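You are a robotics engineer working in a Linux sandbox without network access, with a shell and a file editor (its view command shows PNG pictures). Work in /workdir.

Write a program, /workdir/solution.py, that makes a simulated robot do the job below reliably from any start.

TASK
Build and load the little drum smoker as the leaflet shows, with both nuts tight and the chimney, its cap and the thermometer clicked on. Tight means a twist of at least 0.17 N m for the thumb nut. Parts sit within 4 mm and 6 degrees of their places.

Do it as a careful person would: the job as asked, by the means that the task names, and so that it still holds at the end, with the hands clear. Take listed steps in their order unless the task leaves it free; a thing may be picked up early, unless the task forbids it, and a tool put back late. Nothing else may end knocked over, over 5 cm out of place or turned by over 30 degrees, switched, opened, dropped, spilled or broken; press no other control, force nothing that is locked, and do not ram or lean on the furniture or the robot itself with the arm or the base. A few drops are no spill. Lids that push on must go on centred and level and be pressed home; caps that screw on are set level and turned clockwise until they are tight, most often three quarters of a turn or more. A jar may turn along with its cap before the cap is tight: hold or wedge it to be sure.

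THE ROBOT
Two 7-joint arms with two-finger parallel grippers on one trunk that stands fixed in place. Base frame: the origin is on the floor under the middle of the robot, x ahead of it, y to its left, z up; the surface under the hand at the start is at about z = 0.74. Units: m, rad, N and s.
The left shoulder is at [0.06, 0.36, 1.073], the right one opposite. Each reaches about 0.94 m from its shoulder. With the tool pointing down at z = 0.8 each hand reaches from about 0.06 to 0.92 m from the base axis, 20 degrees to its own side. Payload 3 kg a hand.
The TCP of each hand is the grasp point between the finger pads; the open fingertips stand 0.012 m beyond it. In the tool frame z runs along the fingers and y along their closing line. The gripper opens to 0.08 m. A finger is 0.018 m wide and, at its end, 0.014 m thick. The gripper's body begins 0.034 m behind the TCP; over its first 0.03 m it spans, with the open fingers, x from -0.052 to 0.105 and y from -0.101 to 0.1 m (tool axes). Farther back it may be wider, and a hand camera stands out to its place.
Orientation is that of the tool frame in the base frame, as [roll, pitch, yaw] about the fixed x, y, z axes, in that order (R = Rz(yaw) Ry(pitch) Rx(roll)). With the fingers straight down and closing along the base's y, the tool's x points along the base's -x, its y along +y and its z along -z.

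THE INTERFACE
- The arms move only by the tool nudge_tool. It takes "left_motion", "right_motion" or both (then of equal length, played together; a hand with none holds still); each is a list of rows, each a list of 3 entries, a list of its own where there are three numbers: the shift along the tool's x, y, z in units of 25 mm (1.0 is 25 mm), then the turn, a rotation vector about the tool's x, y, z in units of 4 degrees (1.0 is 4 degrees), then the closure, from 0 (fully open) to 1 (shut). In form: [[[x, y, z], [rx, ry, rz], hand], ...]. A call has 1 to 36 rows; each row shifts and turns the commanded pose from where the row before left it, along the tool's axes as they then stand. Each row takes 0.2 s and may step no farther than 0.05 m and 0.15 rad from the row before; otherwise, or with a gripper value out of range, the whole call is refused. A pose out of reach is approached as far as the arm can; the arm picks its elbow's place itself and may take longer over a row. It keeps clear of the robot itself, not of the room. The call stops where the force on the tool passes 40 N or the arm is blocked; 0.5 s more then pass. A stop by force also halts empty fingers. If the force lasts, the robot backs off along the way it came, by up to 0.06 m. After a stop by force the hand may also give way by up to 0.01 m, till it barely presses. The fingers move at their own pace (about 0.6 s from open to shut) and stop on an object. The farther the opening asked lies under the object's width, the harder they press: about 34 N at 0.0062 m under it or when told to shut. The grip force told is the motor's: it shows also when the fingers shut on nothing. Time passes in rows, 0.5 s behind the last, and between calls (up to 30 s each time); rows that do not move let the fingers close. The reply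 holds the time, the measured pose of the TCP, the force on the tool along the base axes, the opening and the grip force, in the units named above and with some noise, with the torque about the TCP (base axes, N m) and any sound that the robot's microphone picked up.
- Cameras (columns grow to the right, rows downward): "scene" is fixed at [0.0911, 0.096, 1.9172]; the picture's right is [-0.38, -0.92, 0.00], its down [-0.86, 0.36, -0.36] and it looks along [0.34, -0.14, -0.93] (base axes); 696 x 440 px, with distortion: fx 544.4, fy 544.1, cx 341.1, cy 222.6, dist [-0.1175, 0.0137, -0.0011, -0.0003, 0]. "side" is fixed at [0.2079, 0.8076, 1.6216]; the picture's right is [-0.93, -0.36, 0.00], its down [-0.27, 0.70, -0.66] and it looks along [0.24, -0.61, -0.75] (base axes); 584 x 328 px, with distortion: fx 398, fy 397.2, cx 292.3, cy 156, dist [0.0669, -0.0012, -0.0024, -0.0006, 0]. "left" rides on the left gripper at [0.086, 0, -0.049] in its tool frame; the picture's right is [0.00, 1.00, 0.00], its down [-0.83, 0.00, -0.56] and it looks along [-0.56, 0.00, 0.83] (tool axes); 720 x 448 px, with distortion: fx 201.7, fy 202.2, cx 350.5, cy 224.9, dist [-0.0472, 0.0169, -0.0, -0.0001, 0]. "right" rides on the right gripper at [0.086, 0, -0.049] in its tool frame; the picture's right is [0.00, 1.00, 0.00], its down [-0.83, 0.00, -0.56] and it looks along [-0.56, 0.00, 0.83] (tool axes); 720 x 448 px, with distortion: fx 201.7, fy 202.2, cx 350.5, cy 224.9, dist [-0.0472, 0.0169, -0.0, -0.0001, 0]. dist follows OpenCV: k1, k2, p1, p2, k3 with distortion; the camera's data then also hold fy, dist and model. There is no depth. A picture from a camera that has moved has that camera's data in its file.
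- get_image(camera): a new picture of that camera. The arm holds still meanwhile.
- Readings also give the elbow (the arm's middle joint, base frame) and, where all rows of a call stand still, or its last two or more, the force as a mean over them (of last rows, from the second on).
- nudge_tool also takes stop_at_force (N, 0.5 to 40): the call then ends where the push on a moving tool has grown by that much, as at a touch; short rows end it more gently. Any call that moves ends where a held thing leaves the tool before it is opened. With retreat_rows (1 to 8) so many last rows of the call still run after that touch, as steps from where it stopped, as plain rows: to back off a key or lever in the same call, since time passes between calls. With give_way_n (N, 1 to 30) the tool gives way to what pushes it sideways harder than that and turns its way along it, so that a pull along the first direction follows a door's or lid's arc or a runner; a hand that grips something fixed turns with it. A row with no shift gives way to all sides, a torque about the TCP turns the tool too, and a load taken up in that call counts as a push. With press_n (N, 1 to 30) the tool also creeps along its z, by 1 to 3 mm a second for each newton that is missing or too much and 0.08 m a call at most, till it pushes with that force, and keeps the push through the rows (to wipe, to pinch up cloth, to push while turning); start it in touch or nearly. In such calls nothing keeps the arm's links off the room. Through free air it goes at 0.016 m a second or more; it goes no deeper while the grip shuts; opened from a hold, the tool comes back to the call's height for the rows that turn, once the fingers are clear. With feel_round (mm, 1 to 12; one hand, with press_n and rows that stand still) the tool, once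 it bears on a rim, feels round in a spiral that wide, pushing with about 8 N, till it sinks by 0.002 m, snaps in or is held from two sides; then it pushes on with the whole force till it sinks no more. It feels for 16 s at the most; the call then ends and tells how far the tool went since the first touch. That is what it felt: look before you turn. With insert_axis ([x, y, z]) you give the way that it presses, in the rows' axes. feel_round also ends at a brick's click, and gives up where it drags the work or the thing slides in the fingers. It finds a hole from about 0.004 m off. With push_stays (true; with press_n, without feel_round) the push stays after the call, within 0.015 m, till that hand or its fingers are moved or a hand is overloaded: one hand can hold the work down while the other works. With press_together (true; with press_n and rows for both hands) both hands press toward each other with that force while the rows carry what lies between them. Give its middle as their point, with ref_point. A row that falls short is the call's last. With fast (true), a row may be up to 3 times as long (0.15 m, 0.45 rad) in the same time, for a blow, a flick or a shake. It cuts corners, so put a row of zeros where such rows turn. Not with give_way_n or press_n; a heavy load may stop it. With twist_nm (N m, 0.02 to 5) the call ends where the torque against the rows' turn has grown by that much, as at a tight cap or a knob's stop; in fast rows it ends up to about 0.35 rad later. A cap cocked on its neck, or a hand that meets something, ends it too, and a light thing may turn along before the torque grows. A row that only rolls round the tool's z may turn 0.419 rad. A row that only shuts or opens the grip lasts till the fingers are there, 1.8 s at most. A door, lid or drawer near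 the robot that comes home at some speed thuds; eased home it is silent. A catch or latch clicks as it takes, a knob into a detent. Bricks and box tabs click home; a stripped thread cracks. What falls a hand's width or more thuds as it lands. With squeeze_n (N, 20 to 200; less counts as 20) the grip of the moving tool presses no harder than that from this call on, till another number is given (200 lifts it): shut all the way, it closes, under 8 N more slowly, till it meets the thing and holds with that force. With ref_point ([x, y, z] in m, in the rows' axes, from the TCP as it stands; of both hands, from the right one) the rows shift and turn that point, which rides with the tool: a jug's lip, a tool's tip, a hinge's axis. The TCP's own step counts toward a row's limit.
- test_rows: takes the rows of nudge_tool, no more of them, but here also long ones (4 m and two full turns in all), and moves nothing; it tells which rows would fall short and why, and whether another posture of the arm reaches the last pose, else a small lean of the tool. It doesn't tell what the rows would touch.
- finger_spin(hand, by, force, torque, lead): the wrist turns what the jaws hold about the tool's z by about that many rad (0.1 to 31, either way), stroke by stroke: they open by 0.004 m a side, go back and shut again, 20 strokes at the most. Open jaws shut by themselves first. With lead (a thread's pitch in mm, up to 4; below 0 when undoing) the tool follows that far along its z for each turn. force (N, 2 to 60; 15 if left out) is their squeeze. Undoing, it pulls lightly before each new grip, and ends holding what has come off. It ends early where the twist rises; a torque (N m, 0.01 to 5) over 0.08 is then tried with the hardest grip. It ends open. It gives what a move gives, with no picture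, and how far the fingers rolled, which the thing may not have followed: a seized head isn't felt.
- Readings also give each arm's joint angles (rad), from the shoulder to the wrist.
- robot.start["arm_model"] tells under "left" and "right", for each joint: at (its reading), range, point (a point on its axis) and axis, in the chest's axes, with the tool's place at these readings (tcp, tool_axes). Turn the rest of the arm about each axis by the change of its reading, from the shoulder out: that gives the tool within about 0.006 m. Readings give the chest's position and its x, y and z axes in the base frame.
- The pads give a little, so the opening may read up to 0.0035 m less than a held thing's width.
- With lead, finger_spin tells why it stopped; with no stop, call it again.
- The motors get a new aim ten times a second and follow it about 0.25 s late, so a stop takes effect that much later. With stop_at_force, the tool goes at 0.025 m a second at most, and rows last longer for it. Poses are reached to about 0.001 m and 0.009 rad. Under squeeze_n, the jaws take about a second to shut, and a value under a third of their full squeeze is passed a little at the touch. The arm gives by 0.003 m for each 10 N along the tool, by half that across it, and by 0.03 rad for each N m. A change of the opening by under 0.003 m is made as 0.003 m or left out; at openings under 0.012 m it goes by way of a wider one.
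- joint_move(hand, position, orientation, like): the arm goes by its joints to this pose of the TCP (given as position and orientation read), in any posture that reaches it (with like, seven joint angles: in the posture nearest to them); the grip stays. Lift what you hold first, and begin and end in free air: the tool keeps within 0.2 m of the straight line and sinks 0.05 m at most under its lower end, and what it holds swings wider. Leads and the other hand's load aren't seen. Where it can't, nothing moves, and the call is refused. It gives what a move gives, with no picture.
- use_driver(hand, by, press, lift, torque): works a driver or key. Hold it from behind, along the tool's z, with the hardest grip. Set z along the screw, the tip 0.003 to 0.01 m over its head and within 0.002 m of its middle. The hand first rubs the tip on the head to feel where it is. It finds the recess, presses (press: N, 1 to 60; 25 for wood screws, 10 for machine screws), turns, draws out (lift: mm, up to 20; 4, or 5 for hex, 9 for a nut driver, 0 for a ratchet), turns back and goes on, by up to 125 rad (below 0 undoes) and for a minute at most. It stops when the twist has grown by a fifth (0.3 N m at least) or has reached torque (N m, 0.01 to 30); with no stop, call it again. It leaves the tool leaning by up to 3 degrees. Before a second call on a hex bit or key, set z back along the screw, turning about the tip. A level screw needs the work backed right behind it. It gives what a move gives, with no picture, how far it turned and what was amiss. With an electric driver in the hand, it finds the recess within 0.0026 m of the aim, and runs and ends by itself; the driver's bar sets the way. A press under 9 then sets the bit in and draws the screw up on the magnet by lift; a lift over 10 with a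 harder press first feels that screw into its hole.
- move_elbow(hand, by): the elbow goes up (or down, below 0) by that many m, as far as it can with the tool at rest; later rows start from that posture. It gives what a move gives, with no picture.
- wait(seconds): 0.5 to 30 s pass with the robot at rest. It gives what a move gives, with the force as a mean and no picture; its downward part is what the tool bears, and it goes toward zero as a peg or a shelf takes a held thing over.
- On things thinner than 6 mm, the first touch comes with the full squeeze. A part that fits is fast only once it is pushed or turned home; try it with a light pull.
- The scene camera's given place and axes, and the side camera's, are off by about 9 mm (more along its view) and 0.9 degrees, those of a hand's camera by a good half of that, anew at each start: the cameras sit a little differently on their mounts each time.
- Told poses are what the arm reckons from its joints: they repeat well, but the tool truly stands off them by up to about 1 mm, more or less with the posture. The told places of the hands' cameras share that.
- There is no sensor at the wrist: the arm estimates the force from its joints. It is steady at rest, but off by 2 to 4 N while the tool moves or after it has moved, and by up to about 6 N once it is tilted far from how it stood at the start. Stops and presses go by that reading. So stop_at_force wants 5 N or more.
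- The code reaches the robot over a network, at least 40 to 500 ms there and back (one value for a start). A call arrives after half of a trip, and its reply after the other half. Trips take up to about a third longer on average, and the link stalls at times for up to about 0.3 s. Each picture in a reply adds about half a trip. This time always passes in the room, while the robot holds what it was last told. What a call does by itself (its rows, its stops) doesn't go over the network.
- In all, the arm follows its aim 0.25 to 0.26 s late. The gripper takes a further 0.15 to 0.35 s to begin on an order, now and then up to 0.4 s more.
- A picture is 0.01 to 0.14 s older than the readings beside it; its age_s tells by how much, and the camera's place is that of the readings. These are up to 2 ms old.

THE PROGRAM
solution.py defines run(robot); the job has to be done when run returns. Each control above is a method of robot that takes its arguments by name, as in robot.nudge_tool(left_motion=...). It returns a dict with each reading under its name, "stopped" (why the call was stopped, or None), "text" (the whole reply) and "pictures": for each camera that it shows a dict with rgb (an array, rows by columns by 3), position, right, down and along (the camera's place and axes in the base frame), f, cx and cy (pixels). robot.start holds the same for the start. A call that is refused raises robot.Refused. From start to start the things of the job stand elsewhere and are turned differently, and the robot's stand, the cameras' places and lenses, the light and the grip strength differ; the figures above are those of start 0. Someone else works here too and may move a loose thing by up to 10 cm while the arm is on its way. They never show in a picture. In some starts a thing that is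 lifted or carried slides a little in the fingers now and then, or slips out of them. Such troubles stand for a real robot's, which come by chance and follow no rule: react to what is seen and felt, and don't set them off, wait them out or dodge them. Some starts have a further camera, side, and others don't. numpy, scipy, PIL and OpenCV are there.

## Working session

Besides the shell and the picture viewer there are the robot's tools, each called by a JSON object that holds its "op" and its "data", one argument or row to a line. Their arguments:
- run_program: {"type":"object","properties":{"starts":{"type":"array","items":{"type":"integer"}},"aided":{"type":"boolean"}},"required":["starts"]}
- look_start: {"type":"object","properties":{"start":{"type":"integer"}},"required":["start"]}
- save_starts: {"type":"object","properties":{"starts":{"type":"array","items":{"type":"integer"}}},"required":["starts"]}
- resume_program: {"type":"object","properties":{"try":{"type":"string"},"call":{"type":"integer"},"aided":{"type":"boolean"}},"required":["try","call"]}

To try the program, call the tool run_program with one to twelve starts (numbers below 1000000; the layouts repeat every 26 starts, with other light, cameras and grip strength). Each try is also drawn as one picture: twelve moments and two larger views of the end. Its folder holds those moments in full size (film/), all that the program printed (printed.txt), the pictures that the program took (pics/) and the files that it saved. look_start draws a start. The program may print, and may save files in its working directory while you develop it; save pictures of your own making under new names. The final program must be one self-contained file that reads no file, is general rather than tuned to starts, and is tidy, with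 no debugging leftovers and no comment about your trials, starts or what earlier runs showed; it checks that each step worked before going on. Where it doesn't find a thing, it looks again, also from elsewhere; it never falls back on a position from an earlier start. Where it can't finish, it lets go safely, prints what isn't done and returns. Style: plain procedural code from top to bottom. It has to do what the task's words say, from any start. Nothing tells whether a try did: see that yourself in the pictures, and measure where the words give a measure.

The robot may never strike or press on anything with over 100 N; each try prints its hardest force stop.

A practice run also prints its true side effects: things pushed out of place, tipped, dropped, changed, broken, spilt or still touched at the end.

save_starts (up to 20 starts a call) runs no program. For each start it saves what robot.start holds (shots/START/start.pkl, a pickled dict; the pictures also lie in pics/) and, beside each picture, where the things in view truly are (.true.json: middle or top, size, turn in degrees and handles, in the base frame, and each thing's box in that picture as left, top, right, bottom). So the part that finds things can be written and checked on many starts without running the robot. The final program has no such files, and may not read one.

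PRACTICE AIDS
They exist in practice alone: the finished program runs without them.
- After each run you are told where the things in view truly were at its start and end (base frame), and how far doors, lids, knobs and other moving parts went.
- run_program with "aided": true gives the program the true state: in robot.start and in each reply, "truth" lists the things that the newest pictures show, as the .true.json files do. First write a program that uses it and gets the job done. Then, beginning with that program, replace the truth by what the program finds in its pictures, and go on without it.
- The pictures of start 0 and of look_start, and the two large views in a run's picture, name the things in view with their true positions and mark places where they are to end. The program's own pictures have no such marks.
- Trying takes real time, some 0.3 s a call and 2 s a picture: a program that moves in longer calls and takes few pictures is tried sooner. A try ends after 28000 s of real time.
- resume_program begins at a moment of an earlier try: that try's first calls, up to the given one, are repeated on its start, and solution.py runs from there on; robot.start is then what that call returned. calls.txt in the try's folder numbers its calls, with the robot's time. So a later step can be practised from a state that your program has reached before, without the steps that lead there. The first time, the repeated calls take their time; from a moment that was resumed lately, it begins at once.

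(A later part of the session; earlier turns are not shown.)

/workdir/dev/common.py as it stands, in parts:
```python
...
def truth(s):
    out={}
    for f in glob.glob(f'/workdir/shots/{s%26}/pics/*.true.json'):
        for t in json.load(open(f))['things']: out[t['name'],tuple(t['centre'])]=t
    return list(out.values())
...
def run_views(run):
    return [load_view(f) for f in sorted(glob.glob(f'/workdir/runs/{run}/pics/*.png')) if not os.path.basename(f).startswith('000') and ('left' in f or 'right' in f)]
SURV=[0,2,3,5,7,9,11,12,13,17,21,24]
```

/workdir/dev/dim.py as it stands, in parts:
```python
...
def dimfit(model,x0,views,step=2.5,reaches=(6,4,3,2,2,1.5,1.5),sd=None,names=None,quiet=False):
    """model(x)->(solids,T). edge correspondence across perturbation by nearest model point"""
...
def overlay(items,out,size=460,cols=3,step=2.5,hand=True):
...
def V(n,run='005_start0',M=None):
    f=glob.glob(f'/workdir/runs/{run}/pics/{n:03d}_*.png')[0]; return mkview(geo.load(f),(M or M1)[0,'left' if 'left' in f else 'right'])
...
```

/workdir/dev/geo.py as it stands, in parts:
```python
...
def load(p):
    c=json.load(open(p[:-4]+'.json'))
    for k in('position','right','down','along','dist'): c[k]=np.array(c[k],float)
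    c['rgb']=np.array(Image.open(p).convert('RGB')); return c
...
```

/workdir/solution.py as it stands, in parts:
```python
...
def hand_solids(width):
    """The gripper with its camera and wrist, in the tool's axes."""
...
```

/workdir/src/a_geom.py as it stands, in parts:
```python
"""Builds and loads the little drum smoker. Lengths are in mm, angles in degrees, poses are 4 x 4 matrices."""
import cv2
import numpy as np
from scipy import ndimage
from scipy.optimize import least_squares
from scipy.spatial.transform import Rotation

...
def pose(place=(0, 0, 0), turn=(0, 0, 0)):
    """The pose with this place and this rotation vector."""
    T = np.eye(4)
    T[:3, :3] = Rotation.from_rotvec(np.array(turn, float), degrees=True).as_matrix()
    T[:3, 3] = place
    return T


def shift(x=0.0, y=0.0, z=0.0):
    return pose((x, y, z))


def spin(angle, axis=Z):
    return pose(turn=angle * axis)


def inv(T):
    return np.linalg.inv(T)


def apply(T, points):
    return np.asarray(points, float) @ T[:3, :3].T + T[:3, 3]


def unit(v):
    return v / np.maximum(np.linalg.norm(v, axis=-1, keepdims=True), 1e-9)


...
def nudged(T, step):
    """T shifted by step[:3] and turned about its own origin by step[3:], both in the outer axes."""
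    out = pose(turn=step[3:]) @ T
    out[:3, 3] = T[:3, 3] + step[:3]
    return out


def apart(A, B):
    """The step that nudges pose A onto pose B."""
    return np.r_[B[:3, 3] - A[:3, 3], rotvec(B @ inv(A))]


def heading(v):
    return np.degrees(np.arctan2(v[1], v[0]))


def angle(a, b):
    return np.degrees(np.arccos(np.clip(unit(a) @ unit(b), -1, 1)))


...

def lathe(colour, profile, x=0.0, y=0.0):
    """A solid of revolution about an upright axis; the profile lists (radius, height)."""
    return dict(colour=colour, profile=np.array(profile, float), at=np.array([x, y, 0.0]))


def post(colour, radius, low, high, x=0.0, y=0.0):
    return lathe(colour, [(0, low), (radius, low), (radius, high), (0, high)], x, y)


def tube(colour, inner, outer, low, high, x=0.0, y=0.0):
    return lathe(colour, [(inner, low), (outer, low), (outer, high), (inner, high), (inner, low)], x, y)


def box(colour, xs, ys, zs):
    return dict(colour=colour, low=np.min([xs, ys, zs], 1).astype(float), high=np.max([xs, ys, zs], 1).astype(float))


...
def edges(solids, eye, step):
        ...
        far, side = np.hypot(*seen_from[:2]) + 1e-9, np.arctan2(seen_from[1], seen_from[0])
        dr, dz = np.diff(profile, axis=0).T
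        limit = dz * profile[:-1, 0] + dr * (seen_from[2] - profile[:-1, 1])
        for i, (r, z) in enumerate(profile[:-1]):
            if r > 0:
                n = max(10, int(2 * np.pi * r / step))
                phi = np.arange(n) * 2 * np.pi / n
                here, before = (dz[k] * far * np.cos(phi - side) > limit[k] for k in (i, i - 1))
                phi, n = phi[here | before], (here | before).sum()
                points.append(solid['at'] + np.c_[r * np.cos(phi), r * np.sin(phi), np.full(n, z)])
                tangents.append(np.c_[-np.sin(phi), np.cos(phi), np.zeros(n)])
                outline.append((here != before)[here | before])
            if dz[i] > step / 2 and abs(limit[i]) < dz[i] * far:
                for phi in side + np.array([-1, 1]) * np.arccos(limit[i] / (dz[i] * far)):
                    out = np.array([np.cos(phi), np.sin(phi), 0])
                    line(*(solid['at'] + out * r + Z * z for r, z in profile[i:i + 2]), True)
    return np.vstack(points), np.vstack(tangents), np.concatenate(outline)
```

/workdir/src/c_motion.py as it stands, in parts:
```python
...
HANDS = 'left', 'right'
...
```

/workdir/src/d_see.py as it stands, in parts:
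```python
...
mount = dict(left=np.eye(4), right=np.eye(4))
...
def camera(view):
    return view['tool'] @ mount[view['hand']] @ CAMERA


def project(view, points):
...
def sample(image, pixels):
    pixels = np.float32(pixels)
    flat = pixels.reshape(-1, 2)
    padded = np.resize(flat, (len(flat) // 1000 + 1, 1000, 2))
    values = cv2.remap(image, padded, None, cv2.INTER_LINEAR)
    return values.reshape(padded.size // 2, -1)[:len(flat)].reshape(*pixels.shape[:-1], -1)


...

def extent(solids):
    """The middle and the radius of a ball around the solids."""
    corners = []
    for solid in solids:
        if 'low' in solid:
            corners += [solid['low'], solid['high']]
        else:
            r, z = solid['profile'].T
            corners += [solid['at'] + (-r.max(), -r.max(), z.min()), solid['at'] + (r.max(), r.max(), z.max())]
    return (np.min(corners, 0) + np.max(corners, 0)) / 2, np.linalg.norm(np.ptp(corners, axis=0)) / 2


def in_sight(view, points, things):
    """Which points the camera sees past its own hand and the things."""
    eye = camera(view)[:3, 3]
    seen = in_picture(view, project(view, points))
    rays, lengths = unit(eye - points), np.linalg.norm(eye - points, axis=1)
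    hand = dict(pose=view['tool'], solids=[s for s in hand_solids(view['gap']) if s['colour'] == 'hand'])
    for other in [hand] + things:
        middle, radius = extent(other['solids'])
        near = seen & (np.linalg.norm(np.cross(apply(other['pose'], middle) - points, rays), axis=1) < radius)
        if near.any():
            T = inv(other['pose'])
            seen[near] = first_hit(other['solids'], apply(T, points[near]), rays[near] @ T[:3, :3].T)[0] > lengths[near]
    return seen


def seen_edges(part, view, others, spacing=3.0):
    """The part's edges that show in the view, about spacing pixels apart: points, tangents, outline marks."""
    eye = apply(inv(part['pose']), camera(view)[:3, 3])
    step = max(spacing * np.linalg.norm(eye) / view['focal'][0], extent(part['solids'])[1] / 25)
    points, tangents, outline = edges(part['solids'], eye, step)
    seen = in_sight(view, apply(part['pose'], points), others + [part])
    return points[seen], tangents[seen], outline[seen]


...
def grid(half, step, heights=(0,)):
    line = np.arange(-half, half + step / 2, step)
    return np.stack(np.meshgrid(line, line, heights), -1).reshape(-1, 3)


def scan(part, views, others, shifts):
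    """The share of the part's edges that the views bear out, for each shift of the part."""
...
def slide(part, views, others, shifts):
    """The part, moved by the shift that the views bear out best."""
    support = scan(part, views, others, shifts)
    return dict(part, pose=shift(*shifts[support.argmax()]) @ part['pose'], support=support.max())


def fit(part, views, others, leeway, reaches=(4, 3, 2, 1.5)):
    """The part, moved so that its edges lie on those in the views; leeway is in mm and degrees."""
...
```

View /workdir/v/a.png

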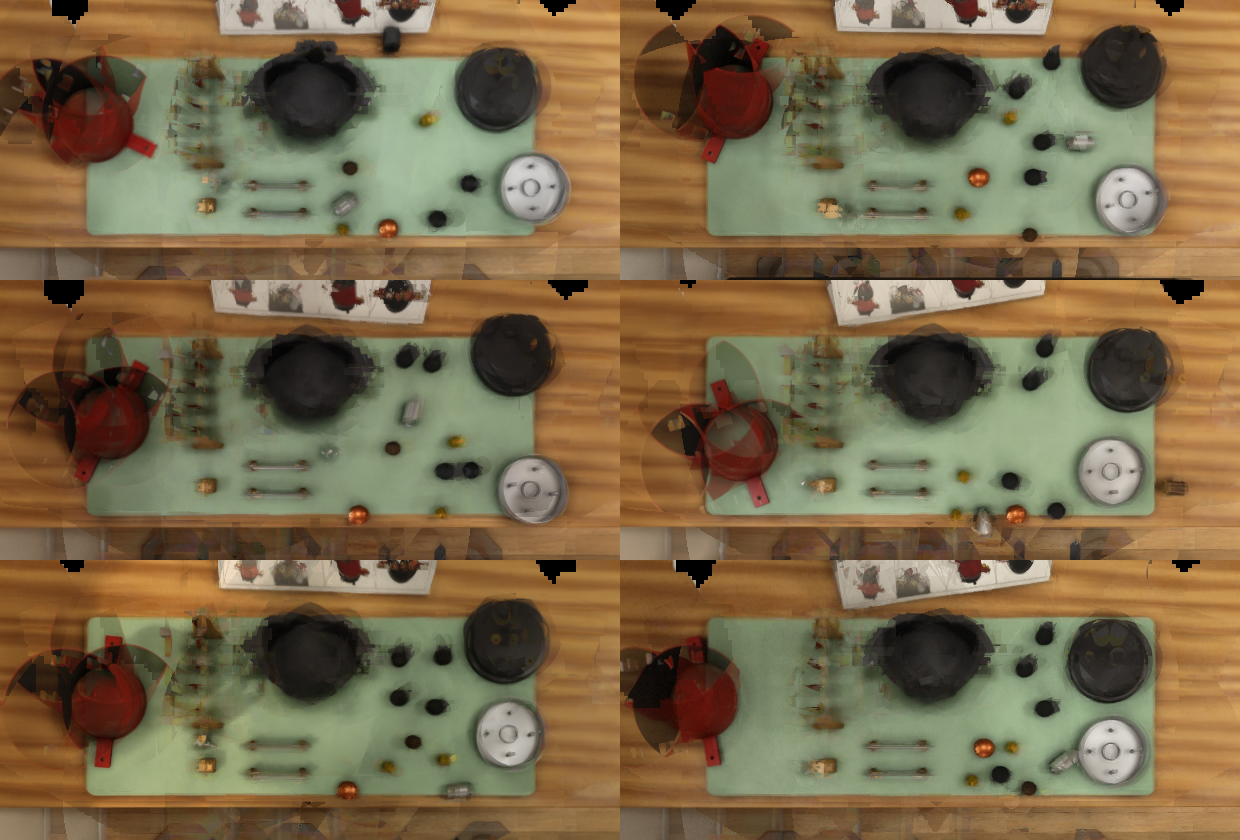

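```bash
cd /workdir/dev; cat > t12.py <<'E'
from common import *
import warnings; warnings.simplefilter('ignore')
cal=pickle.load(open('cal.pkl','rb'))
def tints(vs,P):
    st=[]
    for v in vs:
        u=project(v,P); ok=in_sight(v,P,[])&(unit(P-camera(v)[:3,3])[:,2]<-0.6)
        c=np.log(sample(v['image'],u)+12); c[~ok]=np.nan; st.append(np.c_[c[:,0]-c[:,1],c[:,2]-c[:,1],c.mean(1)])
    return np.nanmedian(st,0)
R={}
extra={3:dict(cap=(388,228),chimney=(344,203)),5:dict(cap=(358,177),chimney=(460,142)),7:dict(cap=(358,234),chimney=(412,131)),11:dict(cap=(397,234),chimney=(362,240)),12:dict(cap=(347,230),chimney=(458,231)),24:dict(cap=(364,187),chimney=(444,201))}
for s in SURV:
    vs=run_views(f'011_start{s}')
    for h in HANDS: mount[h]=cal[s,h][0]
    B=cal[s,'right'][1]['pose'][:3,3]
    mat=np.nanmedian(tints(vs,B+grid(1,.1)*(150,350,0)+(-70,0,0)),0); R.setdefault('mat',[]).append(mat)
    L=[(t['name'],np.r_[np.array(t['centre'][:2])*1000,762]) for t in truth(s) if 'hanger' not in t['name']]+[('wood',B+(0,-560,-12))]
    L+=[(k,B+(220-2*r,620-2*c,10)) for k,(c,r) in extra.get(s,{}).items()]
    for n,p in L:
        R.setdefault(n,[]).append(np.nanmedian(tints(vs,p+(grid(40,10) if n[-3:] in('lid','rum','ket') else grid(3,3) if 'rod' in n else grid(6,3))),0)-mat)
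for n,a in R.items(): a=np.array(a); print(n,np.nanmean(a,0),np.nanstd(a,0),np.nanmin(a,0),np.nanmax(a,0))
E
python t12.py
```

```text
mat [-0.08 -0.24  4.87] [0.03 0.03 0.08] [-0.11 -0.28  4.69] [-0.   -0.18  4.98]
charcoal basket [0.12 0.18 0.34] [0.01 0.01 0.07] [0.1  0.16 0.18] [0.15 0.21 0.45]
briquette [ 0.13  0.15 -1.17] [0.02 0.02 0.2 ] [ 0.09  0.08 -1.73] [ 0.19  0.19 -0.66]
hickory chunk [ 0.36 -0.15 -0.94] [0.03 0.02 0.19] [ 0.31 -0.2  -1.21] [ 0.41 -0.11 -0.6 ]
smoker drum [ 0.95 -0.06 -0.98] [0.21 0.02 0.13] [ 0.51 -0.09 -1.1 ] [ 1.23 -0.04 -0.71]
hanging rod [0.1  0.11 0.  ] [0.01 0.03 0.13] [ 0.07  0.04 -0.25] [0.12 0.16 0.29]
smoker lid [ 0.18  0.15 -0.93] [0.02 0.01 0.1 ] [ 0.14  0.12 -1.17] [ 0.2   0.16 -0.81]
thumb nut [ 0.35 -1.03 -0.5 ] [0.03 0.03 0.13] [ 0.28 -1.08 -0.75] [ 0.4  -0.98 -0.27]
wood [ 0.37 -0.25  0.08] [0.02 0.03 0.04] [ 0.34 -0.29 -0.02] [ 0.41 -0.19  0.15]
cap [ 0.7  -0.47 -0.19] [0.03 0.02 0.07] [ 0.65 -0.49 -0.28] [ 0.76 -0.45 -0.12]
chimney [0.13 0.16 0.23] [0.01 0.01 0.05] [0.11 0.15 0.17] [0.16 0.18 0.3 ]
```

```bash
cd /workdir/dev; cat > t13.py <<'E'
from dim import *
vs=[V(n) for n in(4,13,18,21,69,71,76,80,82,85,88,91,93,97)]
def rack(x):
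    return [box('w',(-x[2],x[2]),(s*x[3],s*x[4]),(x[5],x[6])) for s in(-1,1)]+[box('w',(s*x[7],s*x[8]),(-x[9],x[9]),(0,x[10])) for s in(-1,1)],pose((x[0],x[1],752))
x=dimfit(rack,[597,260,92,19,28,90,99,80,90,28,90],vs,names='x y L yi yo z0 z1 p0 p1 pw ph',sd=[2]*2+[6]*9,reaches=(9,8,6,4,3,2,2,1.5)); it=[(v,*rack(x)) for v in(vs[7],vs[13],vs[10])]
def blk(x): return [box('w',(-x[2],x[2]),(-x[3],x[3]),(0,x[4])),post('w',x[5],x[4]-.1,x[4]+.05)],pose((x[0],x[1],752))
x=dimfit(blk,[427,260,14,14,22,3],vs[2:10],names='x y a b h r',sd=[9]*6,reaches=(12,9,8,6,4,3,2,2,1.5)); it+=[(vs[8],*blk(x))]
def rest(x): return [box('w',(s*x[2],s*x[3]),(t*x[4],t*x[5]),(0,x[6])) for s in(-1,1) for t in(-1,1)],pose((x[0],x[1],752))
x=dimfit(rest,[411,120,5,11,45,55,14],[V(n) for n in(16,18,21,26,80,82)],names='x y a b y0 y1 h',sd=[4]*7); it+=[(V(18),*rest(x))]
def mat(x): return [box('w',(-x[2],x[2]),(-x[3],x[3]),(-12,0))],pose((x[0],x[1],752))
x=dimfit(mat,[551,55,178,448],vs+[V(n) for n in(33,35,42,45,50,53,55)],names='x y a b',sd=[9]*4,step=8)
def leaf(x): return [box('w',(0,.5),(-x[3],x[3]),(0,x[4]))],pose((x[0],x[1],740+x[6]),(0,0,x[2]))@spin(x[5],Y)
x=dimfit(leaf,[765,24,-2.6,208,297,30,1],[V(n) for n in(4,6,8,13,16,50,53,55,57,64,69,76,80,85,88,91,93)],names='x y yaw hw h lean z',sd=[9]*7,step=8,reaches=(12,9,8,6,4,3,2,2,1.5)); it+=[(V(76),*leaf(x))]
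overlay(it,'../v/a.png',size=380)
E
python t13.py
```

```text
x=596.1 y=260.4 L=94.4 yi=19.7 yo=28.2 z0=87.9 z1=97.1 p0=85.0 p1=94.6 pw=28.5 ph=87.4  rms 0.30
x=426.1 y=260.3 a=14.2 b=13.9 h=23.4 r=2.9  rms 0.29
x=411.7 y=120.6 a=5.2 b=9.7 y0=46.1 y1=53.7 h=15.5  rms 0.32
x=547.9 y=55.2 a=176.5 b=448.6  rms 0.34
x=771.8 y=28.7 yaw=-2.5 hw=204.0 h=291.7 lean=29.9 z=5.0  rms 0.26
```

View /workdir/v/a.png

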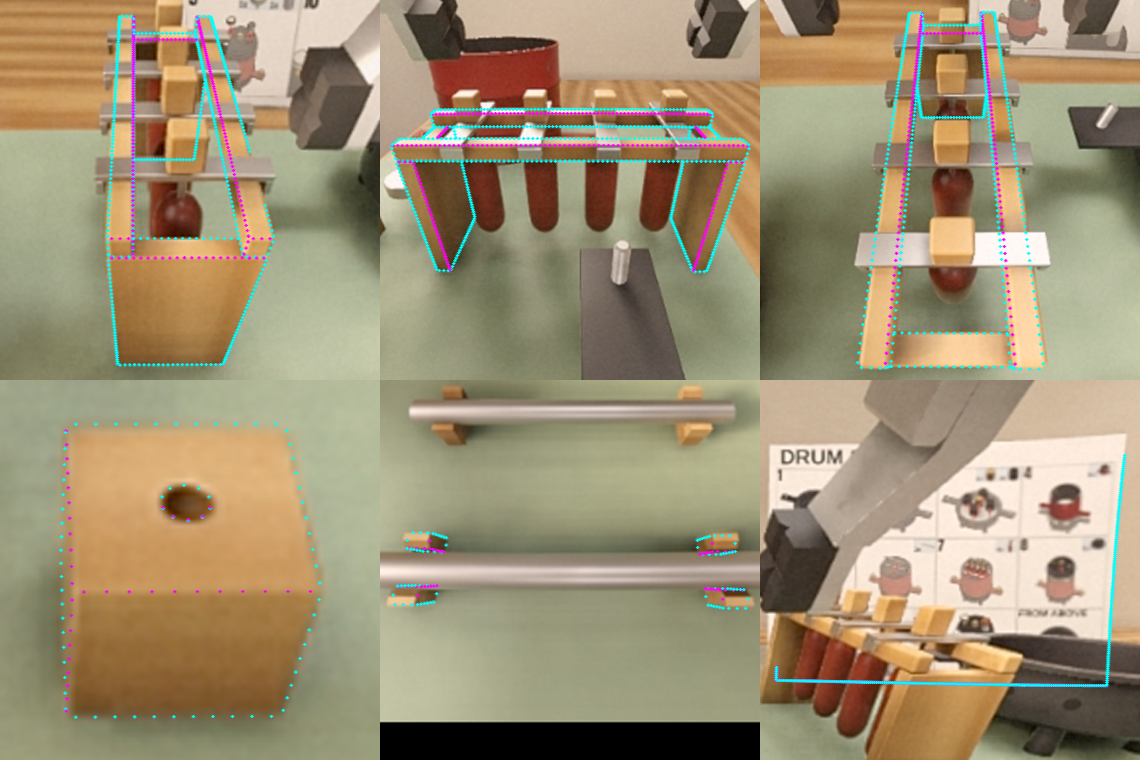

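```bash
cd /workdir; python - <<'E'
p='src/a_geom.py'; s=open(p).read()
s=s.replace("import cv2\n","from functools import lru_cache\n\nimport cv2\n").replace("from scipy.optimize import least_squares\n","")
s=s.replace("def lathe(colour, profile","def lathe(profile").replace("dict(colour=colour, ","dict(").replace("def post(colour, ","def post(").replace("def tube(colour, ","def tube(").replace("def box(colour, ","def box(").replace("lathe(colour, ","lathe(")
s+='''

def skin(solid, step):
    """Points all over the surface of a solid, at most step apart."""
    def spread(a, b):
        return np.linspace(a, b, int(np.linalg.norm(b - a) / step) + 2)

    if 'low' in solid:
        points = np.stack(np.meshgrid(*map(spread, solid['low'], solid['high'])), -1).reshape(-1, 3)
        return points[((points == solid['low']) | (points == solid['high'])).any(1)]
    rings = np.vstack([spread(a, b) for a, b in zip(solid['profile'], solid['profile'][1:])])
    turns = [spread(0, 2 * np.pi * r)[1:] / max(r, 1e-9) for r, _ in rings]
    return solid['at'] + np.vstack([np.c_[r * np.cos(phi), r * np.sin(phi), np.full(len(phi), z)]
                                    for (r, z), phi in zip(rings, turns)])


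def distance(solids, points):
    """How near the nearest point comes to the solids."""
    least = np.inf
    for solid in solids:
        if 'low' in solid:
            beyond = np.maximum(solid['low'] - points, points - solid['high'])
            each = np.linalg.norm(np.maximum(beyond, 0), axis=1) + np.minimum(beyond.max(1), 0)
        else:
            x, y, z = (points - solid['at']).T
            side, out = np.diff(solid['profile'], axis=0), np.c_[np.hypot(x, y), z][:, None] - solid['profile'][:-1]
            along = np.clip((out * side).sum(2) / (side * side).sum(1), 0, 1)
            each = np.linalg.norm(out - along[..., None] * side, axis=2)
        least = min(least, each.min(initial=np.inf))
    return least


def model(solids, step=4.0):
    """The solids with points on their surface and a ball around them."""
    cloud = np.vstack([skin(solid, step) for solid in solids])
    middle = (cloud.min(0) + cloud.max(0)) / 2
    return dict(solids=solids, cloud=cloud, middle=middle, radius=np.linalg.norm(cloud - middle, axis=1).max())
'''
open(p,'w').write(s)
p='src/d_see.py'; s=open(p).read()
a=s.index('def extent'); b=s.index('def in_sight'); s=s[:a]+s[b:]
s=s.replace("""    hand = dict(pose=view['tool'], solids=[s for s in hand_solids(view['gap']) if s['colour'] == 'hand'])
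    for other in [hand] + things:
        middle, radius = extent(other['solids'])
        near = seen & (np.linalg.norm(np.cross(apply(other['pose'], middle) - points, rays), axis=1) < radius)
""","""    for other in [dict(jaws(round(view['gap'])), pose=view['tool'])] + things:
        near = seen & (np.linalg.norm(np.cross(centre(other) - points, rays), axis=1) < other['radius'])
""").replace("extent(part['solids'])[1] / 25","part['radius'] / 25")
open(p,'w').write(s)
E
cat > src/b_parts.py <<'E'


# ---------------------------------------------------------------- the kit
# Most parts have their origin in the middle of their foot. On the smoker, x runs toward the right ear.

def both(make):
    return [make(-1), make(1)]


def ears(start, low):
    return both(lambda s: box((s * start, s * 132), (-15, 15), (low, low + 3)))


def saddle(s, y):
    xs = s * 54, s * 66
    return [box(xs, (y - 7.4, y + 7.4), (94.5, 97))] + both(lambda t: box(xs, (y + t * 7.4, y + t * 9.7), (94.5, 106)))


PEGS = (42, 0), (0, 42), (-42, 0), (0, -42)
MAT_THICKNESS = 12
SHAPES = {
    'base': [lathe([(0, 24), (71.5, 24), (71.5, 67), (80, 67), (80, 70), (69, 70), (69, 26), (0, 26)])]
    + ears(79, 67) + both(lambda s: post(2.8, 70, 87.5, s * 116)),
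    'basket': [lathe([(0, 0), (66, 0), (66, 20), (64, 20), (64, 3), (18, 3), (18, 11), (15.5, 11), (15.5, 3), (0, 3)])]
    + [lathe([(0, 3), (3.7, 3), (3.7, 14), (1.2, 21), (0, 21)], *at) for at in PEGS],
    'briquette': [tube(6.4, 16, 0, 34)],
    'chunk': [post(14, 0, 38)],
    'drum': [tube(72.5, 75, 0, 120)] + ears(74, 0) + both(lambda s: post(4, 2.9, 3.05, s * 116))
    + [solid for s in (-1, 1) for y in (-24, 24) for solid in saddle(s, y)],
    'nut': [lathe([(0, 0), (7.5, 0), (7.5, 8), (12.4, 8), (12.4, 21.5), (0, 21.5)])],
    'rod': [post(5, -65, 65)],
    'hanger': [lathe([(0, -85), (7, -82), (10.7, -74), (10.7, -21), (7, -13), (0, -10)]),
               box((-7, 7), (-7, 7), (1.5, 18)), box((-6.2, 6.2), (-34, 34), (0, 1.5))],
    'lid': [lathe([(0, 0), (79.5, 0), (79.5, 10), (75, 12), (75, 30), (68, 38), (6, 38), (6, 49), (13, 49), (13, 66),
                   (0, 66)]), tube(3, 8, 38, 58, -46), post(12, 38, 48, 45)],
    'thermometer': [lathe([(0, 0), (2.2, 0), (2.2, 18), (5.4, 18), (5.4, 26), (17.5, 26), (17.5, 37), (0, 37)])],
    'chimney': [tube(12, 14.5, 0, 48)],
    'cap': [lathe([(0, 0), (18.2, 0), (18.2, 12), (14, 16.7), (7, 19), (0, 20)])],
    'rack': both(lambda s: box((s * 19.7, s * 28.2), (-94.5, 94.5), (88, 97.5)))
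    + both(lambda s: box((-28.2, 28.2), (s * 85, s * 94.5), (0, 88))),
    'rests': both(lambda s: box((s * 46, s * 54), (-10, 10), (0, 16))),
    'block': [box((-14, 14), (-14, 14), (0, 23.5))],
    'mat': [box((-448.5, 448.5), (-176.5, 176.5), (-MAT_THICKNESS, 0))],
    'leaflet': [box((-204, 204), (0, 1), (0, 292))],
}
MODELS = {kind: model(solids, 12 if kind in ('mat', 'leaflet') else 4) for kind, solids in SHAPES.items()}
PALM = [box((-19, 19), (-101, 101), (-34.4, -100)), box((-28, 36), (-98, 98), (-42, -100)),
        box((-52, 0), (-19, 19), (-42.7, -100))]
WRIST = model([box((86, 100), (-14, 14), (-46.5, -100)), box((72, 105), (-14, 14), (-53, -100)),
               box((36, 110), (-14, 14), (-61, -100)), box((-48, 48), (-48, 48), (-100, -300))], 25)


@lru_cache(None)
def jaws(width):
    """The gripper, opened to this width, in the tool's axes."""
    steps = (9.5, 14, (12.3, -4)), (12, 20, (-4, -14)), (14, 26, (-14, -24)), (15, 32, (-24, -35))
    return model(PALM + [box((-half, half), (s * width / 2, s * (width / 2 + out)), zs)
                         for half, out, zs in steps for s in (-1, 1)], 15)


def thing(kind, T):
    return dict(MODELS[kind], kind=kind, pose=T)


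def centre(part):
    return apply(part['pose'], part['middle'])


def lean(T):
    return angle(T[:3, 2], Z)
E
cat > src/f_find.py <<'E'


# ---------------------------------------------------------------- finding things

# Colours are log(red / green), log(blue / green) and log brightness, each less that of the mat.
STEEL, BLACK, BARK, RED = (0.12, 0.17, 0.25), (0.15, 0.15, -1.05), (0.36, -0.15, -0.85), (0.9, -0.05, -1.0)
BRASS, COPPER, WOOD = (0.35, -1.0, -0.5), (0.7, -0.47, -0.2), (0.35, -0.25, 0.1)
# Per kind: colour, height and radius of the patch that shows it, the tilts it can rest at, its period in yaw.
LOOKS = {
    'drum': (RED, 10, 60, (0, 8), 180), 'lid': (BLACK, 20, 60, (0, 7), 360), 'basket': (STEEL, 5, 50, (0, 7), 90),
    'briquette': (BLACK, 10, 10, (0, 90), 0), 'chunk': (BARK, 10, 8, (0, 90), 0), 'chimney': (STEEL, 10, 9, (0, 90), 0),
    'nut': (BRASS, 12, 7, (0, 90, 180), 0), 'cap': (COPPER, 8, 10, (0, 180), 0),
    'thermometer': (STEEL, 33, 10, (0, 60, 90, 180), 0), 'rod': (STEEL, 12, 3, (90,), 0), 'block': (WOOD, 12, 9, (0,), 0),
}
SURE = 0.45
world = []
fixed = {}


def obstacles(*but):
    return [part for part in world if not any(part is other for other in but)]


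def mat_level():
    return fixed['base']['pose'][2, 3]


def best_views(views, place, others, count=5):
    """The nearest views that show this place."""
    probes = place + grid(10, 10)
    ranked = sorted(views, key=lambda view: np.linalg.norm(camera(view)[:3, 3] - place))
    return [view for view in ranked if in_sight(view, probes, others).mean() > 0.4][:count]


def tints(views, points):
    """The colour at each point, as the median over the views; a point inside a part shows that part from all sides."""
    layers = []
    for view in views:
        pixels = project(view, points)
        logs = np.log(sample(view['image'], pixels) + 12)
        useful = in_sight(view, points, []) & (unit(points - camera(view)[:3, 3])[:, 2] < -0.6)
        layers.append(np.where(useful[:, None], np.c_[logs[:, [0, 2]] - logs[:, [1]], logs.mean(1)], 9))
    layers = np.sort(layers, 0)
    middle = np.maximum((layers < 9).sum(0) - 1, 0)[None]
    return (np.take_along_axis(layers, middle // 2, 0) + np.take_along_axis(layers, -(-middle // 2), 0))[0] / 2


def likeness(kind, colours):
    return np.exp(-(((colours - fixed['mat colour'] - LOOKS[kind][0]) / (0.16, 0.18, 0.55)) ** 2).sum(-1))


def patches(kind, views, others, around, half, count):
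    """The places near around that have the colour of this kind, best first."""
    _, height, radius = LOOKS[kind][:3]
    step = 4 if radius < 20 else 10
    places = grid(half, step) + (*around[:2], mat_level() + height)
    x, y, _ = apply(inv(fixed['mat']['pose']), places).T
    useful = (np.abs(x) < 660) & (y > -215) & (y < 300)
    for other in others:
        if other['kind'] in LOOKS or other['kind'] == 'base':
            reach = np.abs(other['solids'][0].get('profile', np.zeros((1, 2)))[:, 0]).max()
            useful &= np.linalg.norm((places - centre(other))[:, :2], axis=1) > reach + 2
    merit = np.zeros(len(places))
    merit[useful] = likeness(kind, tints(views, places[useful]))
    merit = ndimage.gaussian_filter(merit.reshape(-1, int(len(merit) ** 0.5)), radius / step / 1.5).ravel()
    found = []
    while len(found) < count and merit.max() > 0.08:
        found.append(places[merit.argmax()])
        merit[np.linalg.norm(places - found[-1], axis=1) < radius + 14] = 0
    return found


def resting(kind, place, tilt, yaw):
    """The part as it would rest on the mat with its middle over this place."""
    T = spin(yaw) @ spin(tilt, Y)
    x, y, _ = place - apply(T, MODELS[kind]['middle'])
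    return thing(kind, shift(x, y, mat_level() - apply(T, MODELS[kind]['cloud'])[:, 2].min()) @ T)


def best(parts):
    return max(parts, key=lambda part: part['support'])


def turn_to_match(part, views, others, period):
    """The part, turned about its axis to where its ears, pegs or sockets show."""
    body, details = dict(part, solids=part['solids'][:1]), dict(part, solids=part['solids'][1:])
    yaws = np.arange(0, period, 250 / part['radius'])
    support = [scan(dict(details, pose=part['pose'] @ spin(yaw)), views, others + [body], np.zeros((1, 3))) for yaw in yaws]
    return dict(part, pose=part['pose'] @ spin(yaws[np.argmax(support)]))


def identify(kind, place, views, others):
    """The best match for a part of this kind near the place."""
    radius, tilts, period = LOOKS[kind][2:]
    views = best_views(views, place, others)
    if period:
        shifts = grid(40, 4, (0, -6, -MAT_THICKNESS))
        bodies = [dict(resting(kind, place, tilt, yaw), solids=SHAPES[kind][:1])
                  for tilt in tilts for yaw in range(0, 360, 45 if tilt else 360)]
        body = fit(best([slide(body, views, others, shifts) for body in bodies]), views, others, (5, 5, 5, 4, 4, 0.01))
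        part = turn_to_match(thing(kind, body['pose']), views, others, period)
        return fit(part, views, others, (5, 5, 5, 3, 3, 5))
    shifts = grid(12, 3, (0, -MAT_THICKNESS) + {'thermometer': (6,), 'rod': (9.5,)}.get(kind, ()))
    if kind == 'rod':
        shifts = np.vstack([shifts + fixed['base']['pose'][:3, 0] * d for d in (-50, -25, 0, 25, 50)])
    span = 180 if kind in ('briquette', 'chunk', 'chimney', 'rod') else 360
    matches = []
    for tilt in tilts:
        yaws = np.arange(0, span, 15 if tilt % 180 else span) + heading(fixed['base']['pose'][:3, 0])
        part = best([slide(resting(kind, place, tilt, yaw), views, others, shifts) for yaw in yaws])
        matches.append(settle(part, views, others))
        if matches[-1]['support'] > 0.6:
            break
    return best(matches)


def settle(part, views, others):
    """Fits a part that rests on a level surface."""
    period = LOOKS.get(part['kind'], (1,))[-1]
    tilt = 2 if period else 0.3
    yaw = 10 if period or 20 < lean(part['pose']) < 160 else 0.01
    return fit(part, views, others, (5, 5, 2, tilt, tilt, yaw), (3, 2, 2, 1.5))


def find(kind, views, others, count=1, around=None, half=680):
    """Up to count parts of this kind that show in the views."""
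    around = fixed['mat']['pose'][:3, 3] if around is None else around
    found = []
    for place in patches(kind, views, others, around, half, 2 * count + 5):
        if not any(np.linalg.norm(place - centre(part)) < part['radius'] for part in found if part['support'] > SURE):
            part = identify(kind, place, views, others)
            body = centre(part) if kind != 'thermometer' else apply(part['pose'], 31 * Z)
            part['colour'] = likeness(kind, tints(views, body + grid(3, 3))).max()
            found.append(part)
            if sum(part['support'] > 0.6 for part in found) == count:
                break
    return sorted(found, key=lambda part: -part['support'])
E
cat > dev/t14.py <<'E'
from common import *
cal=pickle.load(open('cal.pkl','rb')); W={}
for s in [int(a) for a in sys.argv[1:]] or SURV:
    vs=run_views(f'011_start{s}')
    for h in HANDS: mount[h]=cal[s,h][0]
    b=thing('base',cal[s,'right'][1]['pose']); fixed['base']=b
    fixed['mat']=thing('mat',b['pose']@shift(0,-69)); world[:]=[b,thing('rack',b['pose']@shift(-205,-20))]
    fixed['mat colour']=np.median(tints(vs,apply(fixed['mat']['pose'],grid(1,.1)*(350,150,0))),0)
    print('==',s)
    for kind,n in dict(drum=1,lid=1,basket=1,rod=2,briquette=4,nut=2,cap=1,chunk=1,chimney=1,thermometer=1,block=1).items():
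        t0=time.time(); f=find(kind,vs,world,n); o=[]
        for p in f[:n+1]:
            tr=[np.array(t['centre'])*1000-centre(p) for t in truth(s) if kind in t['name'].split()]
            e=min(tr,key=np.linalg.norm) if tr else centre(p)
            o.append('%.2f c%.1f l%.0f %s'%(p['support'],p['colour'],lean(p['pose']),e.round(0).astype(int) if not tr or np.linalg.norm(e)>2.5 else ''))
        print(kind,' | '.join(o),'%.0fs'%(time.time()-t0)); world+=f[:n]
    W[s]=list(world)
pickle.dump(W,open('w.pkl','wb'))
E
cd dev; python t14.py 0 3 11
```

```text
== 0
drum 0.72 c0.0 l0  3s
lid 0.67 c0.9 l0  2s
basket 0.54 c1.0 l0  | 0.11 c0.9 l6 [-373 -375   -9] 6s
rod 0.41 c0.0 l90 [-287  187   23] | 0.37 c0.9 l90 [-304  233   22] | 0.34 c0.7 l90 [-298  188   22] 4s
briquette 0.74 c1.0 l0  | 0.72 c0.8 l0  | 0.30 c0.7 l90 [  23 -155   13] | 0.29 c0.8 l90 [ -30 -140    1] | 0.27 c0.9 l90 [-64 -13   1] 3s
nut 0.73 c0.9 l0  | 0.60 c0.9 l0  1s
cap 0.76 c1.0 l180 [484 -75 754] 1s
chunk 0.68 c0.8 l0  1s
chimney 0.25 c0.9 l0 [781 -83 764] | 0.22 c0.9 l90 [782  29 766] 3s
thermometer 0.34 c0.9 l60 [757   5 751] | 0.26 c0.4 l60 [804 116 763] 8s
block 0.14 c1.0 l0 [ 608 -582  751] | 0.08 c1.0 l0 [ 380 -504  763] 2s
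== 3
drum 0.67 c0.0 l1  4s
lid 0.67 c0.7 l1 [ 1 -1  2] 3s
basket 0.51 c1.0 l1 [ 2 -1  2] | 0.12 c0.9 l6 [-367 -402  -10] 9s
rod 0.39 c0.9 l90 [-318  146   21] | 0.36 c0.9 l90 [-318  148   21] | 0.34 c0.9 l90 [-316   24   21] 5s
briquette 0.81 c1.0 l0  | 0.79 c1.0 l0  | 0.73 c1.0 l0  | 0.57 c0.9 l90  | 0.25 c1.0 l90 [-52  27   0] 4s
nut 0.67 c0.8 l0 [ 2 -2  1] | 0.55 c1.0 l0  2s
cap 0.61 c0.9 l180 [ 429 -150  752] 1s
chunk 0.67 c0.4 l0  | 0.09 c0.8 l90 [-125 -697   17] 1s
chimney 0.21 c0.0 l0 [ 857 -136  776] | 0.21 c0.9 l0 [ 846 -108  764] 4s
thermometer 0.29 c0.9 l60 [ 816 -192  764] | 0.29 c0.9 l60 [813 -33 752] 10s
block 0.08 c1.0 l0 [ 761 -596  752] | 0.06 c1.0 l0 [ 696 -623  764] 2s
== 11
drum 0.73 c0.0 l0  4s
lid 0.71 c0.7 l0  2s
basket 0.54 c1.0 l0  | 0.27 c1.0 l4 [ 5 -6 -5] 8s
rod 0.47 c0.8 l90 [ 3 -1 -4] | 0.39 c1.0 l90 [ 0 -1  3] | 0.36 c0.6 l90 [-292  -56   23] 4s
briquette 0.80 c1.0 l0  | 0.76 c1.0 l0  | 0.76 c1.0 l0  | 0.76 c1.0 l0  | 0.24 c1.0 l90 [-137  -52    2] 2s
nut 0.70 c0.8 l0  | 0.58 c0.9 l0  1s
cap 0.66 c0.9 l180 [318 -16 752] 1s
chunk 0.51 c0.9 l90  | 0.15 c0.2 l90 [-139 -983    1] 2s
chimney 0.28 c1.0 l90 [300  51 765] | 0.24 c0.9 l90 [715 324 754] 3s
thermometer 0.33 c0.8 l60 [772  54 750] | 0.29 c0.9 l60 [702 314 750] 7s
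block 0.07 c1.0 l0 [ 429 -479  751] | 0.06 c1.0 l0 [ 477 -491  750] 1s
```

```bash
cd /workdir; python - <<'E'
p='src/a_geom.py'; s=open(p).read()
s=s.replace("""                phi, n = phi[here | before], (here | before).sum()
""","""                sharp = angle(np.r_[dr[i], dz[i]], np.r_[dr[i - 1], dz[i - 1]]) > 55
                shown = here | before if sharp else here != before
                phi, n = phi[shown], shown.sum()
""").replace("outline.append((here != before)[here | before])","outline.append((here != before)[shown])")
open(p,'w').write(s)
p='src/b_parts.py'; s=open(p).read()
s=s.replace("(14, 16.7), (7, 19), (0, 20)","(16.5, 14.6), (13.5, 16.9), (10, 18.3), (5, 19.5), (0, 20)")
open(p,'w').write(s)
p='src/f_find.py'; s=open(p).read()
s=s.replace("def tints(views, points):","def tints(views, points, others=()):").replace("in_sight(view, points, []) &","in_sight(view, points, list(others)) &")
a=s.index("    x, y, _ = apply(inv(fixed['mat']"); b=s.index("    merit = ndimage")
s=s[:a]+"""    x, y, _ = apply(inv(fixed['mat']['pose']), places).T
    merit = 1.0 * ((np.abs(x) < 660) & (y > -215) & (y < 300))
    for hiding in [], others:
        if (merit > 0.05).any():
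            merit[merit > 0.05] = likeness(kind, tints(views, places[merit > 0.05], hiding))
"""+s[b:]
s=s.replace(", 'block': (WOOD, 12, 9, (0,), 0),",",").replace("BRASS, COPPER, WOOD = (0.35, -1.0, -0.5), (0.7, -0.47, -0.2), (0.35, -0.25, 0.1)","BRASS, COPPER = (0.35, -1.0, -0.5), (0.7, -0.47, -0.2)")
s=s.replace('''def best_views''','''def ground(points, margin=0):
    """The height of the mat or the table under the points; margin widens the mat."""
    on_mat = (np.abs(apply(inv(fixed['mat']['pose']), points)[..., :2]) < SHAPES['mat'][0]['high'][:2] + margin).all(-1)
    return mat_level() - MAT_THICKNESS * ~on_mat


def best_views''')
s=s.replace("""    shifts = grid(12, 3, (0, -MAT_THICKNESS) + {'thermometer': (6,), 'rod': (9.5,)}.get(kind, ()))
""","""    levels = np.unique([ground(place, -15), ground(place, 15)]) - mat_level()
    shifts = grid(12, 3, np.r_[levels, {'thermometer': [6], 'rod': [9.5]}.get(kind, [])])
""")
s+='''

def hunt(kind, guess, views, half, yaws=(0,)):
    """The fixture of this kind, looked for all round the guessed pose."""
    views = best_views(views, apply(guess, MODELS[kind]['middle'] + 30 * Z), [], 4)
    starts = [thing(kind, shift(*at) @ spin_about(guess, yaw)) for at in grid(half, 80) for yaw in yaws]
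    part = best([slide(part, views, obstacles(), grid(40, 4)) for part in starts])
    return fit(part, views, obstacles(), (20, 20, 2, 0.3, 0.3, 5))
'''
s=s.replace("shift(*at) @ spin_about(guess, yaw)","nudged(guess, np.r_[at, yaw * Z])")
open(p,'w').write(s)
p='dev/t14.py'; s=open(p).read()
s=s.replace("""    fixed['mat']=thing('mat',b['pose']@shift(0,-69)); world[:]=[b,thing('rack',b['pose']@shift(-205,-20))]
""","""    world[:]=[b]; t0=time.time()
    for kind,T,half,yaws in ('mat',shift(0,-69),0,(0,)),('rack',shift(-205,-20),0,(0,)),('block',shift(-205,-190),0,(0,)),('leaflet',shift(30,155,-7)@spin(-30,X),40,range(-18,19,3)):
        fixed[kind]=p=hunt(kind,b['pose']@T,vs,half,yaws); print(kind,'%.2f'%p['support'],apart(b['pose']@T,p['pose'])[[0,1,2,5]].round(1),end=' ')
        if kind!='mat': world.append(p)
    print('%.0fs'%(time.time()-t0))
""").replace(",block=1","").replace("print('==',s)","").replace("    vs=run_views","    print('==',s,end=' ')\n    vs=run_views")
open(p,'w').write(s)
E
cd dev; python t14.py 0 3 11
```

```text
== 0 mat 0.35 [ 1.  -3.8  0.2  0.2] rack 0.45 [ 0.2 -0.1 -0.3 -0.1] block 0.65 [ 0.3  0.2 -0.2  0.4] leaflet 0.70 [ 0.6 11.2  0.2 -2.7] 1s
drum 0.72 c0.0 l0  4s
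lid 0.68 c0.8 l1  2s
basket 0.56 c1.0 l0  | 0.10 c0.3 l8 [-391 -176    3] 4s
rod 0.18 c0.1 l90 [-15 368  10] | 0.16 c0.1 l90 [  3 360  10] | 0.16 c0.1 l90 [  2 361  10] 5s
briquette 0.77 c0.6 l0  | 0.77 c1.0 l0  | 0.72 c0.8 l0  | 0.69 c0.8 l0  2s
nut 0.73 c0.9 l0  | 0.60 c0.9 l0  1s
cap 0.76 c1.0 l0 [484 -75 763] 1s
chunk 0.68 c0.8 l0  2s
chimney 0.19 c1.0 l90 [ 396 -300  766] | 0.18 c1.0 l90 [ 390 -329  766] 4s
thermometer 0.28 c0.9 l60 [763 -84 751] | 0.15 c1.0 l60 [ 432 -292  763] 9s
== 3 mat 0.42 [  0.4 -11.7   1.5  -0.1] rack 0.37 [-0.1 -0.6 -1.  -0.2] block 0.51 [-0.1  0.2  0.4  0. ] leaflet 0.67 [ 5.8 -4.3  1.1  0.4] 1s
drum 0.68 c0.0 l0  4s
lid 0.70 c0.7 l1 [ 1 -1  2] 3s
basket 0.53 c1.0 l0 [ 2 -1  2] | 0.08 c0.3 l7 [  34 -697    5] 6s
rod 0.23 c0.1 l90 [-19 442   9] | 0.22 c0.9 l90 [-39 545   1] | 0.20 c0.9 l90 [-51 527   1] 6s
briquette 0.81 c1.0 l0  | 0.79 c1.0 l0  | 0.73 c0.9 l0  | 0.55 c0.9 l90  | 0.42 c1.0 l90 [-121   41    2] 4s
nut 0.67 c0.8 l0 [ 2 -2  1] | 0.55 c1.0 l0  2s
cap 0.62 c1.0 l0 [ 429 -149  763] 1s
chunk 0.67 c0.4 l0  2s
chimney 0.18 c0.9 l90 [ 540 -464  755] | 0.17 c1.0 l90 [ 468 -419  766] 5s
thermometer 0.30 c0.9 l60 [ 549 -468  751] | 0.20 c1.0 l60 [ 509 -443  751] 14s
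== 11 mat 0.35 [ 2.  -4.1  0.6  0.4] rack 0.44 [ 1.3 -0.3  1.  -0.2] block 0.42 [ 1.1 -0.1  1.9  0.1] leaflet 0.83 [11.5 13.7  0.2  9.1] 1s
drum 0.66 c0.0 l1  5s
lid 0.75 c0.7 l0  3s
basket 0.57 c1.0 l0  | 0.26 c1.0 l4 [11  1  0] 11s
rod 0.21 c0.1 l90 [-21 358  11] | 0.20 c0.5 l90 [-19 362  11] | 0.18 c0.7 l90 [  1 488   2] 5s
briquette 0.80 c1.0 l0  | 0.76 c1.0 l0  | 0.76 c1.0 l0  | 0.76 c1.0 l0  2s
nut 0.70 c0.8 l0  | 0.59 c0.9 l0  2s
cap 0.67 c1.0 l0 [318 -16 762] 1s
chunk 0.51 c0.9 l90  | 0.22 c0.6 l90 [  97 -608    2] 4s
chimney 0.23 c1.0 l90 [ 362 -195  766] | 0.17 c1.0 l90 [ 363 -214  765] 5s
thermometer 0.21 c0.9 l60 [ 432 -237  768] | 0.14 c1.0 l60 [ 399 -189  762] 12s
```

```bash
cd /workdir; python - <<'E'
p='src/f_find.py'; s=open(p).read()
s=s.replace("""    for hiding in [], others:
""","""    x, y, _ = apply(inv(fixed['leaflet']['pose']), places).T
    merit[(np.abs(x) < 215) & (y > -15)] = 0
    for other in others:
        if other['kind'] in ('base', 'basket', 'drum', 'lid'):
            merit[np.linalg.norm((places - centre(other))[:, :2], axis=1) < other['solids'][0]['profile'][:, 0].max()] = 0
    for hiding in [], others:
""")
s=s.replace("""    views = best_views(views, apply(guess, MODELS[kind]['middle'] + 30 * Z), [], 4)
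""","""    if kind != 'mat':
        views = best_views(views, apply(guess, MODELS[kind]['middle']), [], 4)
""")
open(p,'w').write(s)
E
cd dev; python t14.py 0 3 11
```

```text
== 0 mat 0.49 [-4.2 -0.4 -0.2 -0.1] rack 0.45 [ 0.2 -0.1 -0.3 -0.1] block 0.65 [ 0.3  0.2 -0.2  0.4] leaflet 0.70 [ 0.6 11.2  0.2 -2.7] 2s
drum 0.72 c0.0 l0  6s
lid 0.68 c0.9 l1  3s
basket 0.56 c1.0 l0  | 0.23 c1.0 l7 [-12  -1  -1] 12s
rod 0.44 c1.0 l90  | 0.42 c0.9 l90 [-301  189   22] | 0.42 c0.2 l90 [-6  0 -1] 5s
briquette 0.77 c1.0 l0  | 0.75 c0.6 l0  | 0.72 c0.8 l0  | 0.69 c0.8 l0  1s
nut 0.73 c0.9 l0  | 0.60 c0.9 l0  1s
cap 0.76 c1.0 l0 [484 -75 763] 1s
chunk 0.68 c0.8 l0  2s
chimney 0.56 c1.0 l90 [ 374 -202  767] | 0.18 c0.2 l90 [450 157 766] 4s
thermometer 0.34 c0.9 l60 [757   4 751] | 0.34 c0.9 l60 [ 760 -133  751] 12s
== 3 mat 0.45 [-4.6  0.4  0.9 -0.1] rack 0.37 [-0.1 -0.6 -1.  -0.2] block 0.51 [-0.1  0.2  0.4  0. ] leaflet 0.67 [ 5.8 -4.3  1.1  0.4] 1s
drum 0.67 c0.0 l1  4s
lid 0.70 c0.7 l1 [ 1 -1  2] 2s
basket 0.53 c1.0 l1 [ 2 -1  1] | 0.08 c0.0 l7 [  -8 -124   -1] 6s
rod 0.47 c0.2 l90 [-6  0 -1] | 0.44 c0.2 l90 [-6 -1  0] | 0.41 c0.2 l90 [-6 -2  0] 4s
briquette 0.81 c1.0 l0  | 0.79 c1.0 l0  | 0.73 c0.9 l0  | 0.58 c1.0 l90 [2 0 1] | 0.23 c1.0 l90 [ 18  -4 -12] 3s
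nut 0.67 c0.8 l0 [ 2 -2  1] | 0.55 c1.0 l0  1s
cap 0.61 c1.0 l0 [ 429 -149  763] 1s
chunk 0.67 c0.4 l0  2s
chimney 0.33 c1.0 l90 [482 -60 766] | 0.28 c0.4 l90 [515 208 767] 4s
thermometer 0.33 c0.9 l60 [ 825 -198  751] | 0.31 c0.9 l60 [814 -61 751] 12s
== 11 mat 0.45 [-3.4 -1.1  2.6 -0.1] rack 0.40 [ 1.3 -0.4  0.9 -0.2] block 0.46 [ 1.1 -0.2  1.7 -0. ] leaflet 0.81 [10.8 13.5  1.   8.9] 1s
drum 0.66 c0.0 l1  5s
lid 0.75 c0.7 l0  3s
basket 0.57 c1.0 l0  | 0.08 c1.0 l7 [25 42  7] 7s
rod 0.46 c1.0 l90 [ 3 -1  0] | 0.45 c0.9 l90  | 0.44 c0.9 l90  5s
briquette 0.80 c1.0 l0  | 0.76 c1.0 l0  | 0.76 c1.0 l0  | 0.76 c1.0 l0  2s
nut 0.70 c0.8 l0  | 0.58 c0.9 l0  2s
cap 0.67 c1.0 l0 [318 -16 762] 2s
chunk 0.51 c0.9 l90  | 0.22 c0.7 l90 [  97 -614    2] 4s
chimney 0.22 c0.6 l90 [300  56 752] | 0.13 c0.2 l0 [403 247 776] 4s
thermometer 0.28 c0.8 l60 [720 122 750] | 0.28 c0.9 l60 [709 256 750] 12s
```

```bash
cd /workdir/dev; cat > t15.py <<'E'
from common import *
cal=pickle.load(open('cal.pkl','rb')); T=[]
for s,k,P in (0,8,(440,120,765)),(0,16,(440,285,775)),(3,8,(482,-60,766)),(11,8,(300,55,755)),(12,16,(500,380,775)),(24,16,(530,215,775)):
    vs=run_views(f'011_start{s}')
    for h in HANDS: mount[h]=cal[s,h][0]
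    v=vs[k]; c=project(v,np.array(P,float)).round().astype(int); im=np.pad(v['image'],((60,60),(60,60),(0,0)))[c[1]:c[1]+120,c[0]:c[0]+120][::-1,::-1]
    L=np.log(im+12); ch=np.dstack([(L[...,0]-L[...,1])*250+128,(L[...,2]-L[...,1])*250+170,np.full(im.shape[:2],128)])
    T.append(cv2.resize(np.vstack([im,ch]).clip(0,255).astype(np.uint8),None,fx=2.3,fy=2.3,interpolation=cv2.INTER_NEAREST))
Image.fromarray(np.hstack(T)).save('../v/a.png')
E
python t15.py
```

```text
(no output)
```

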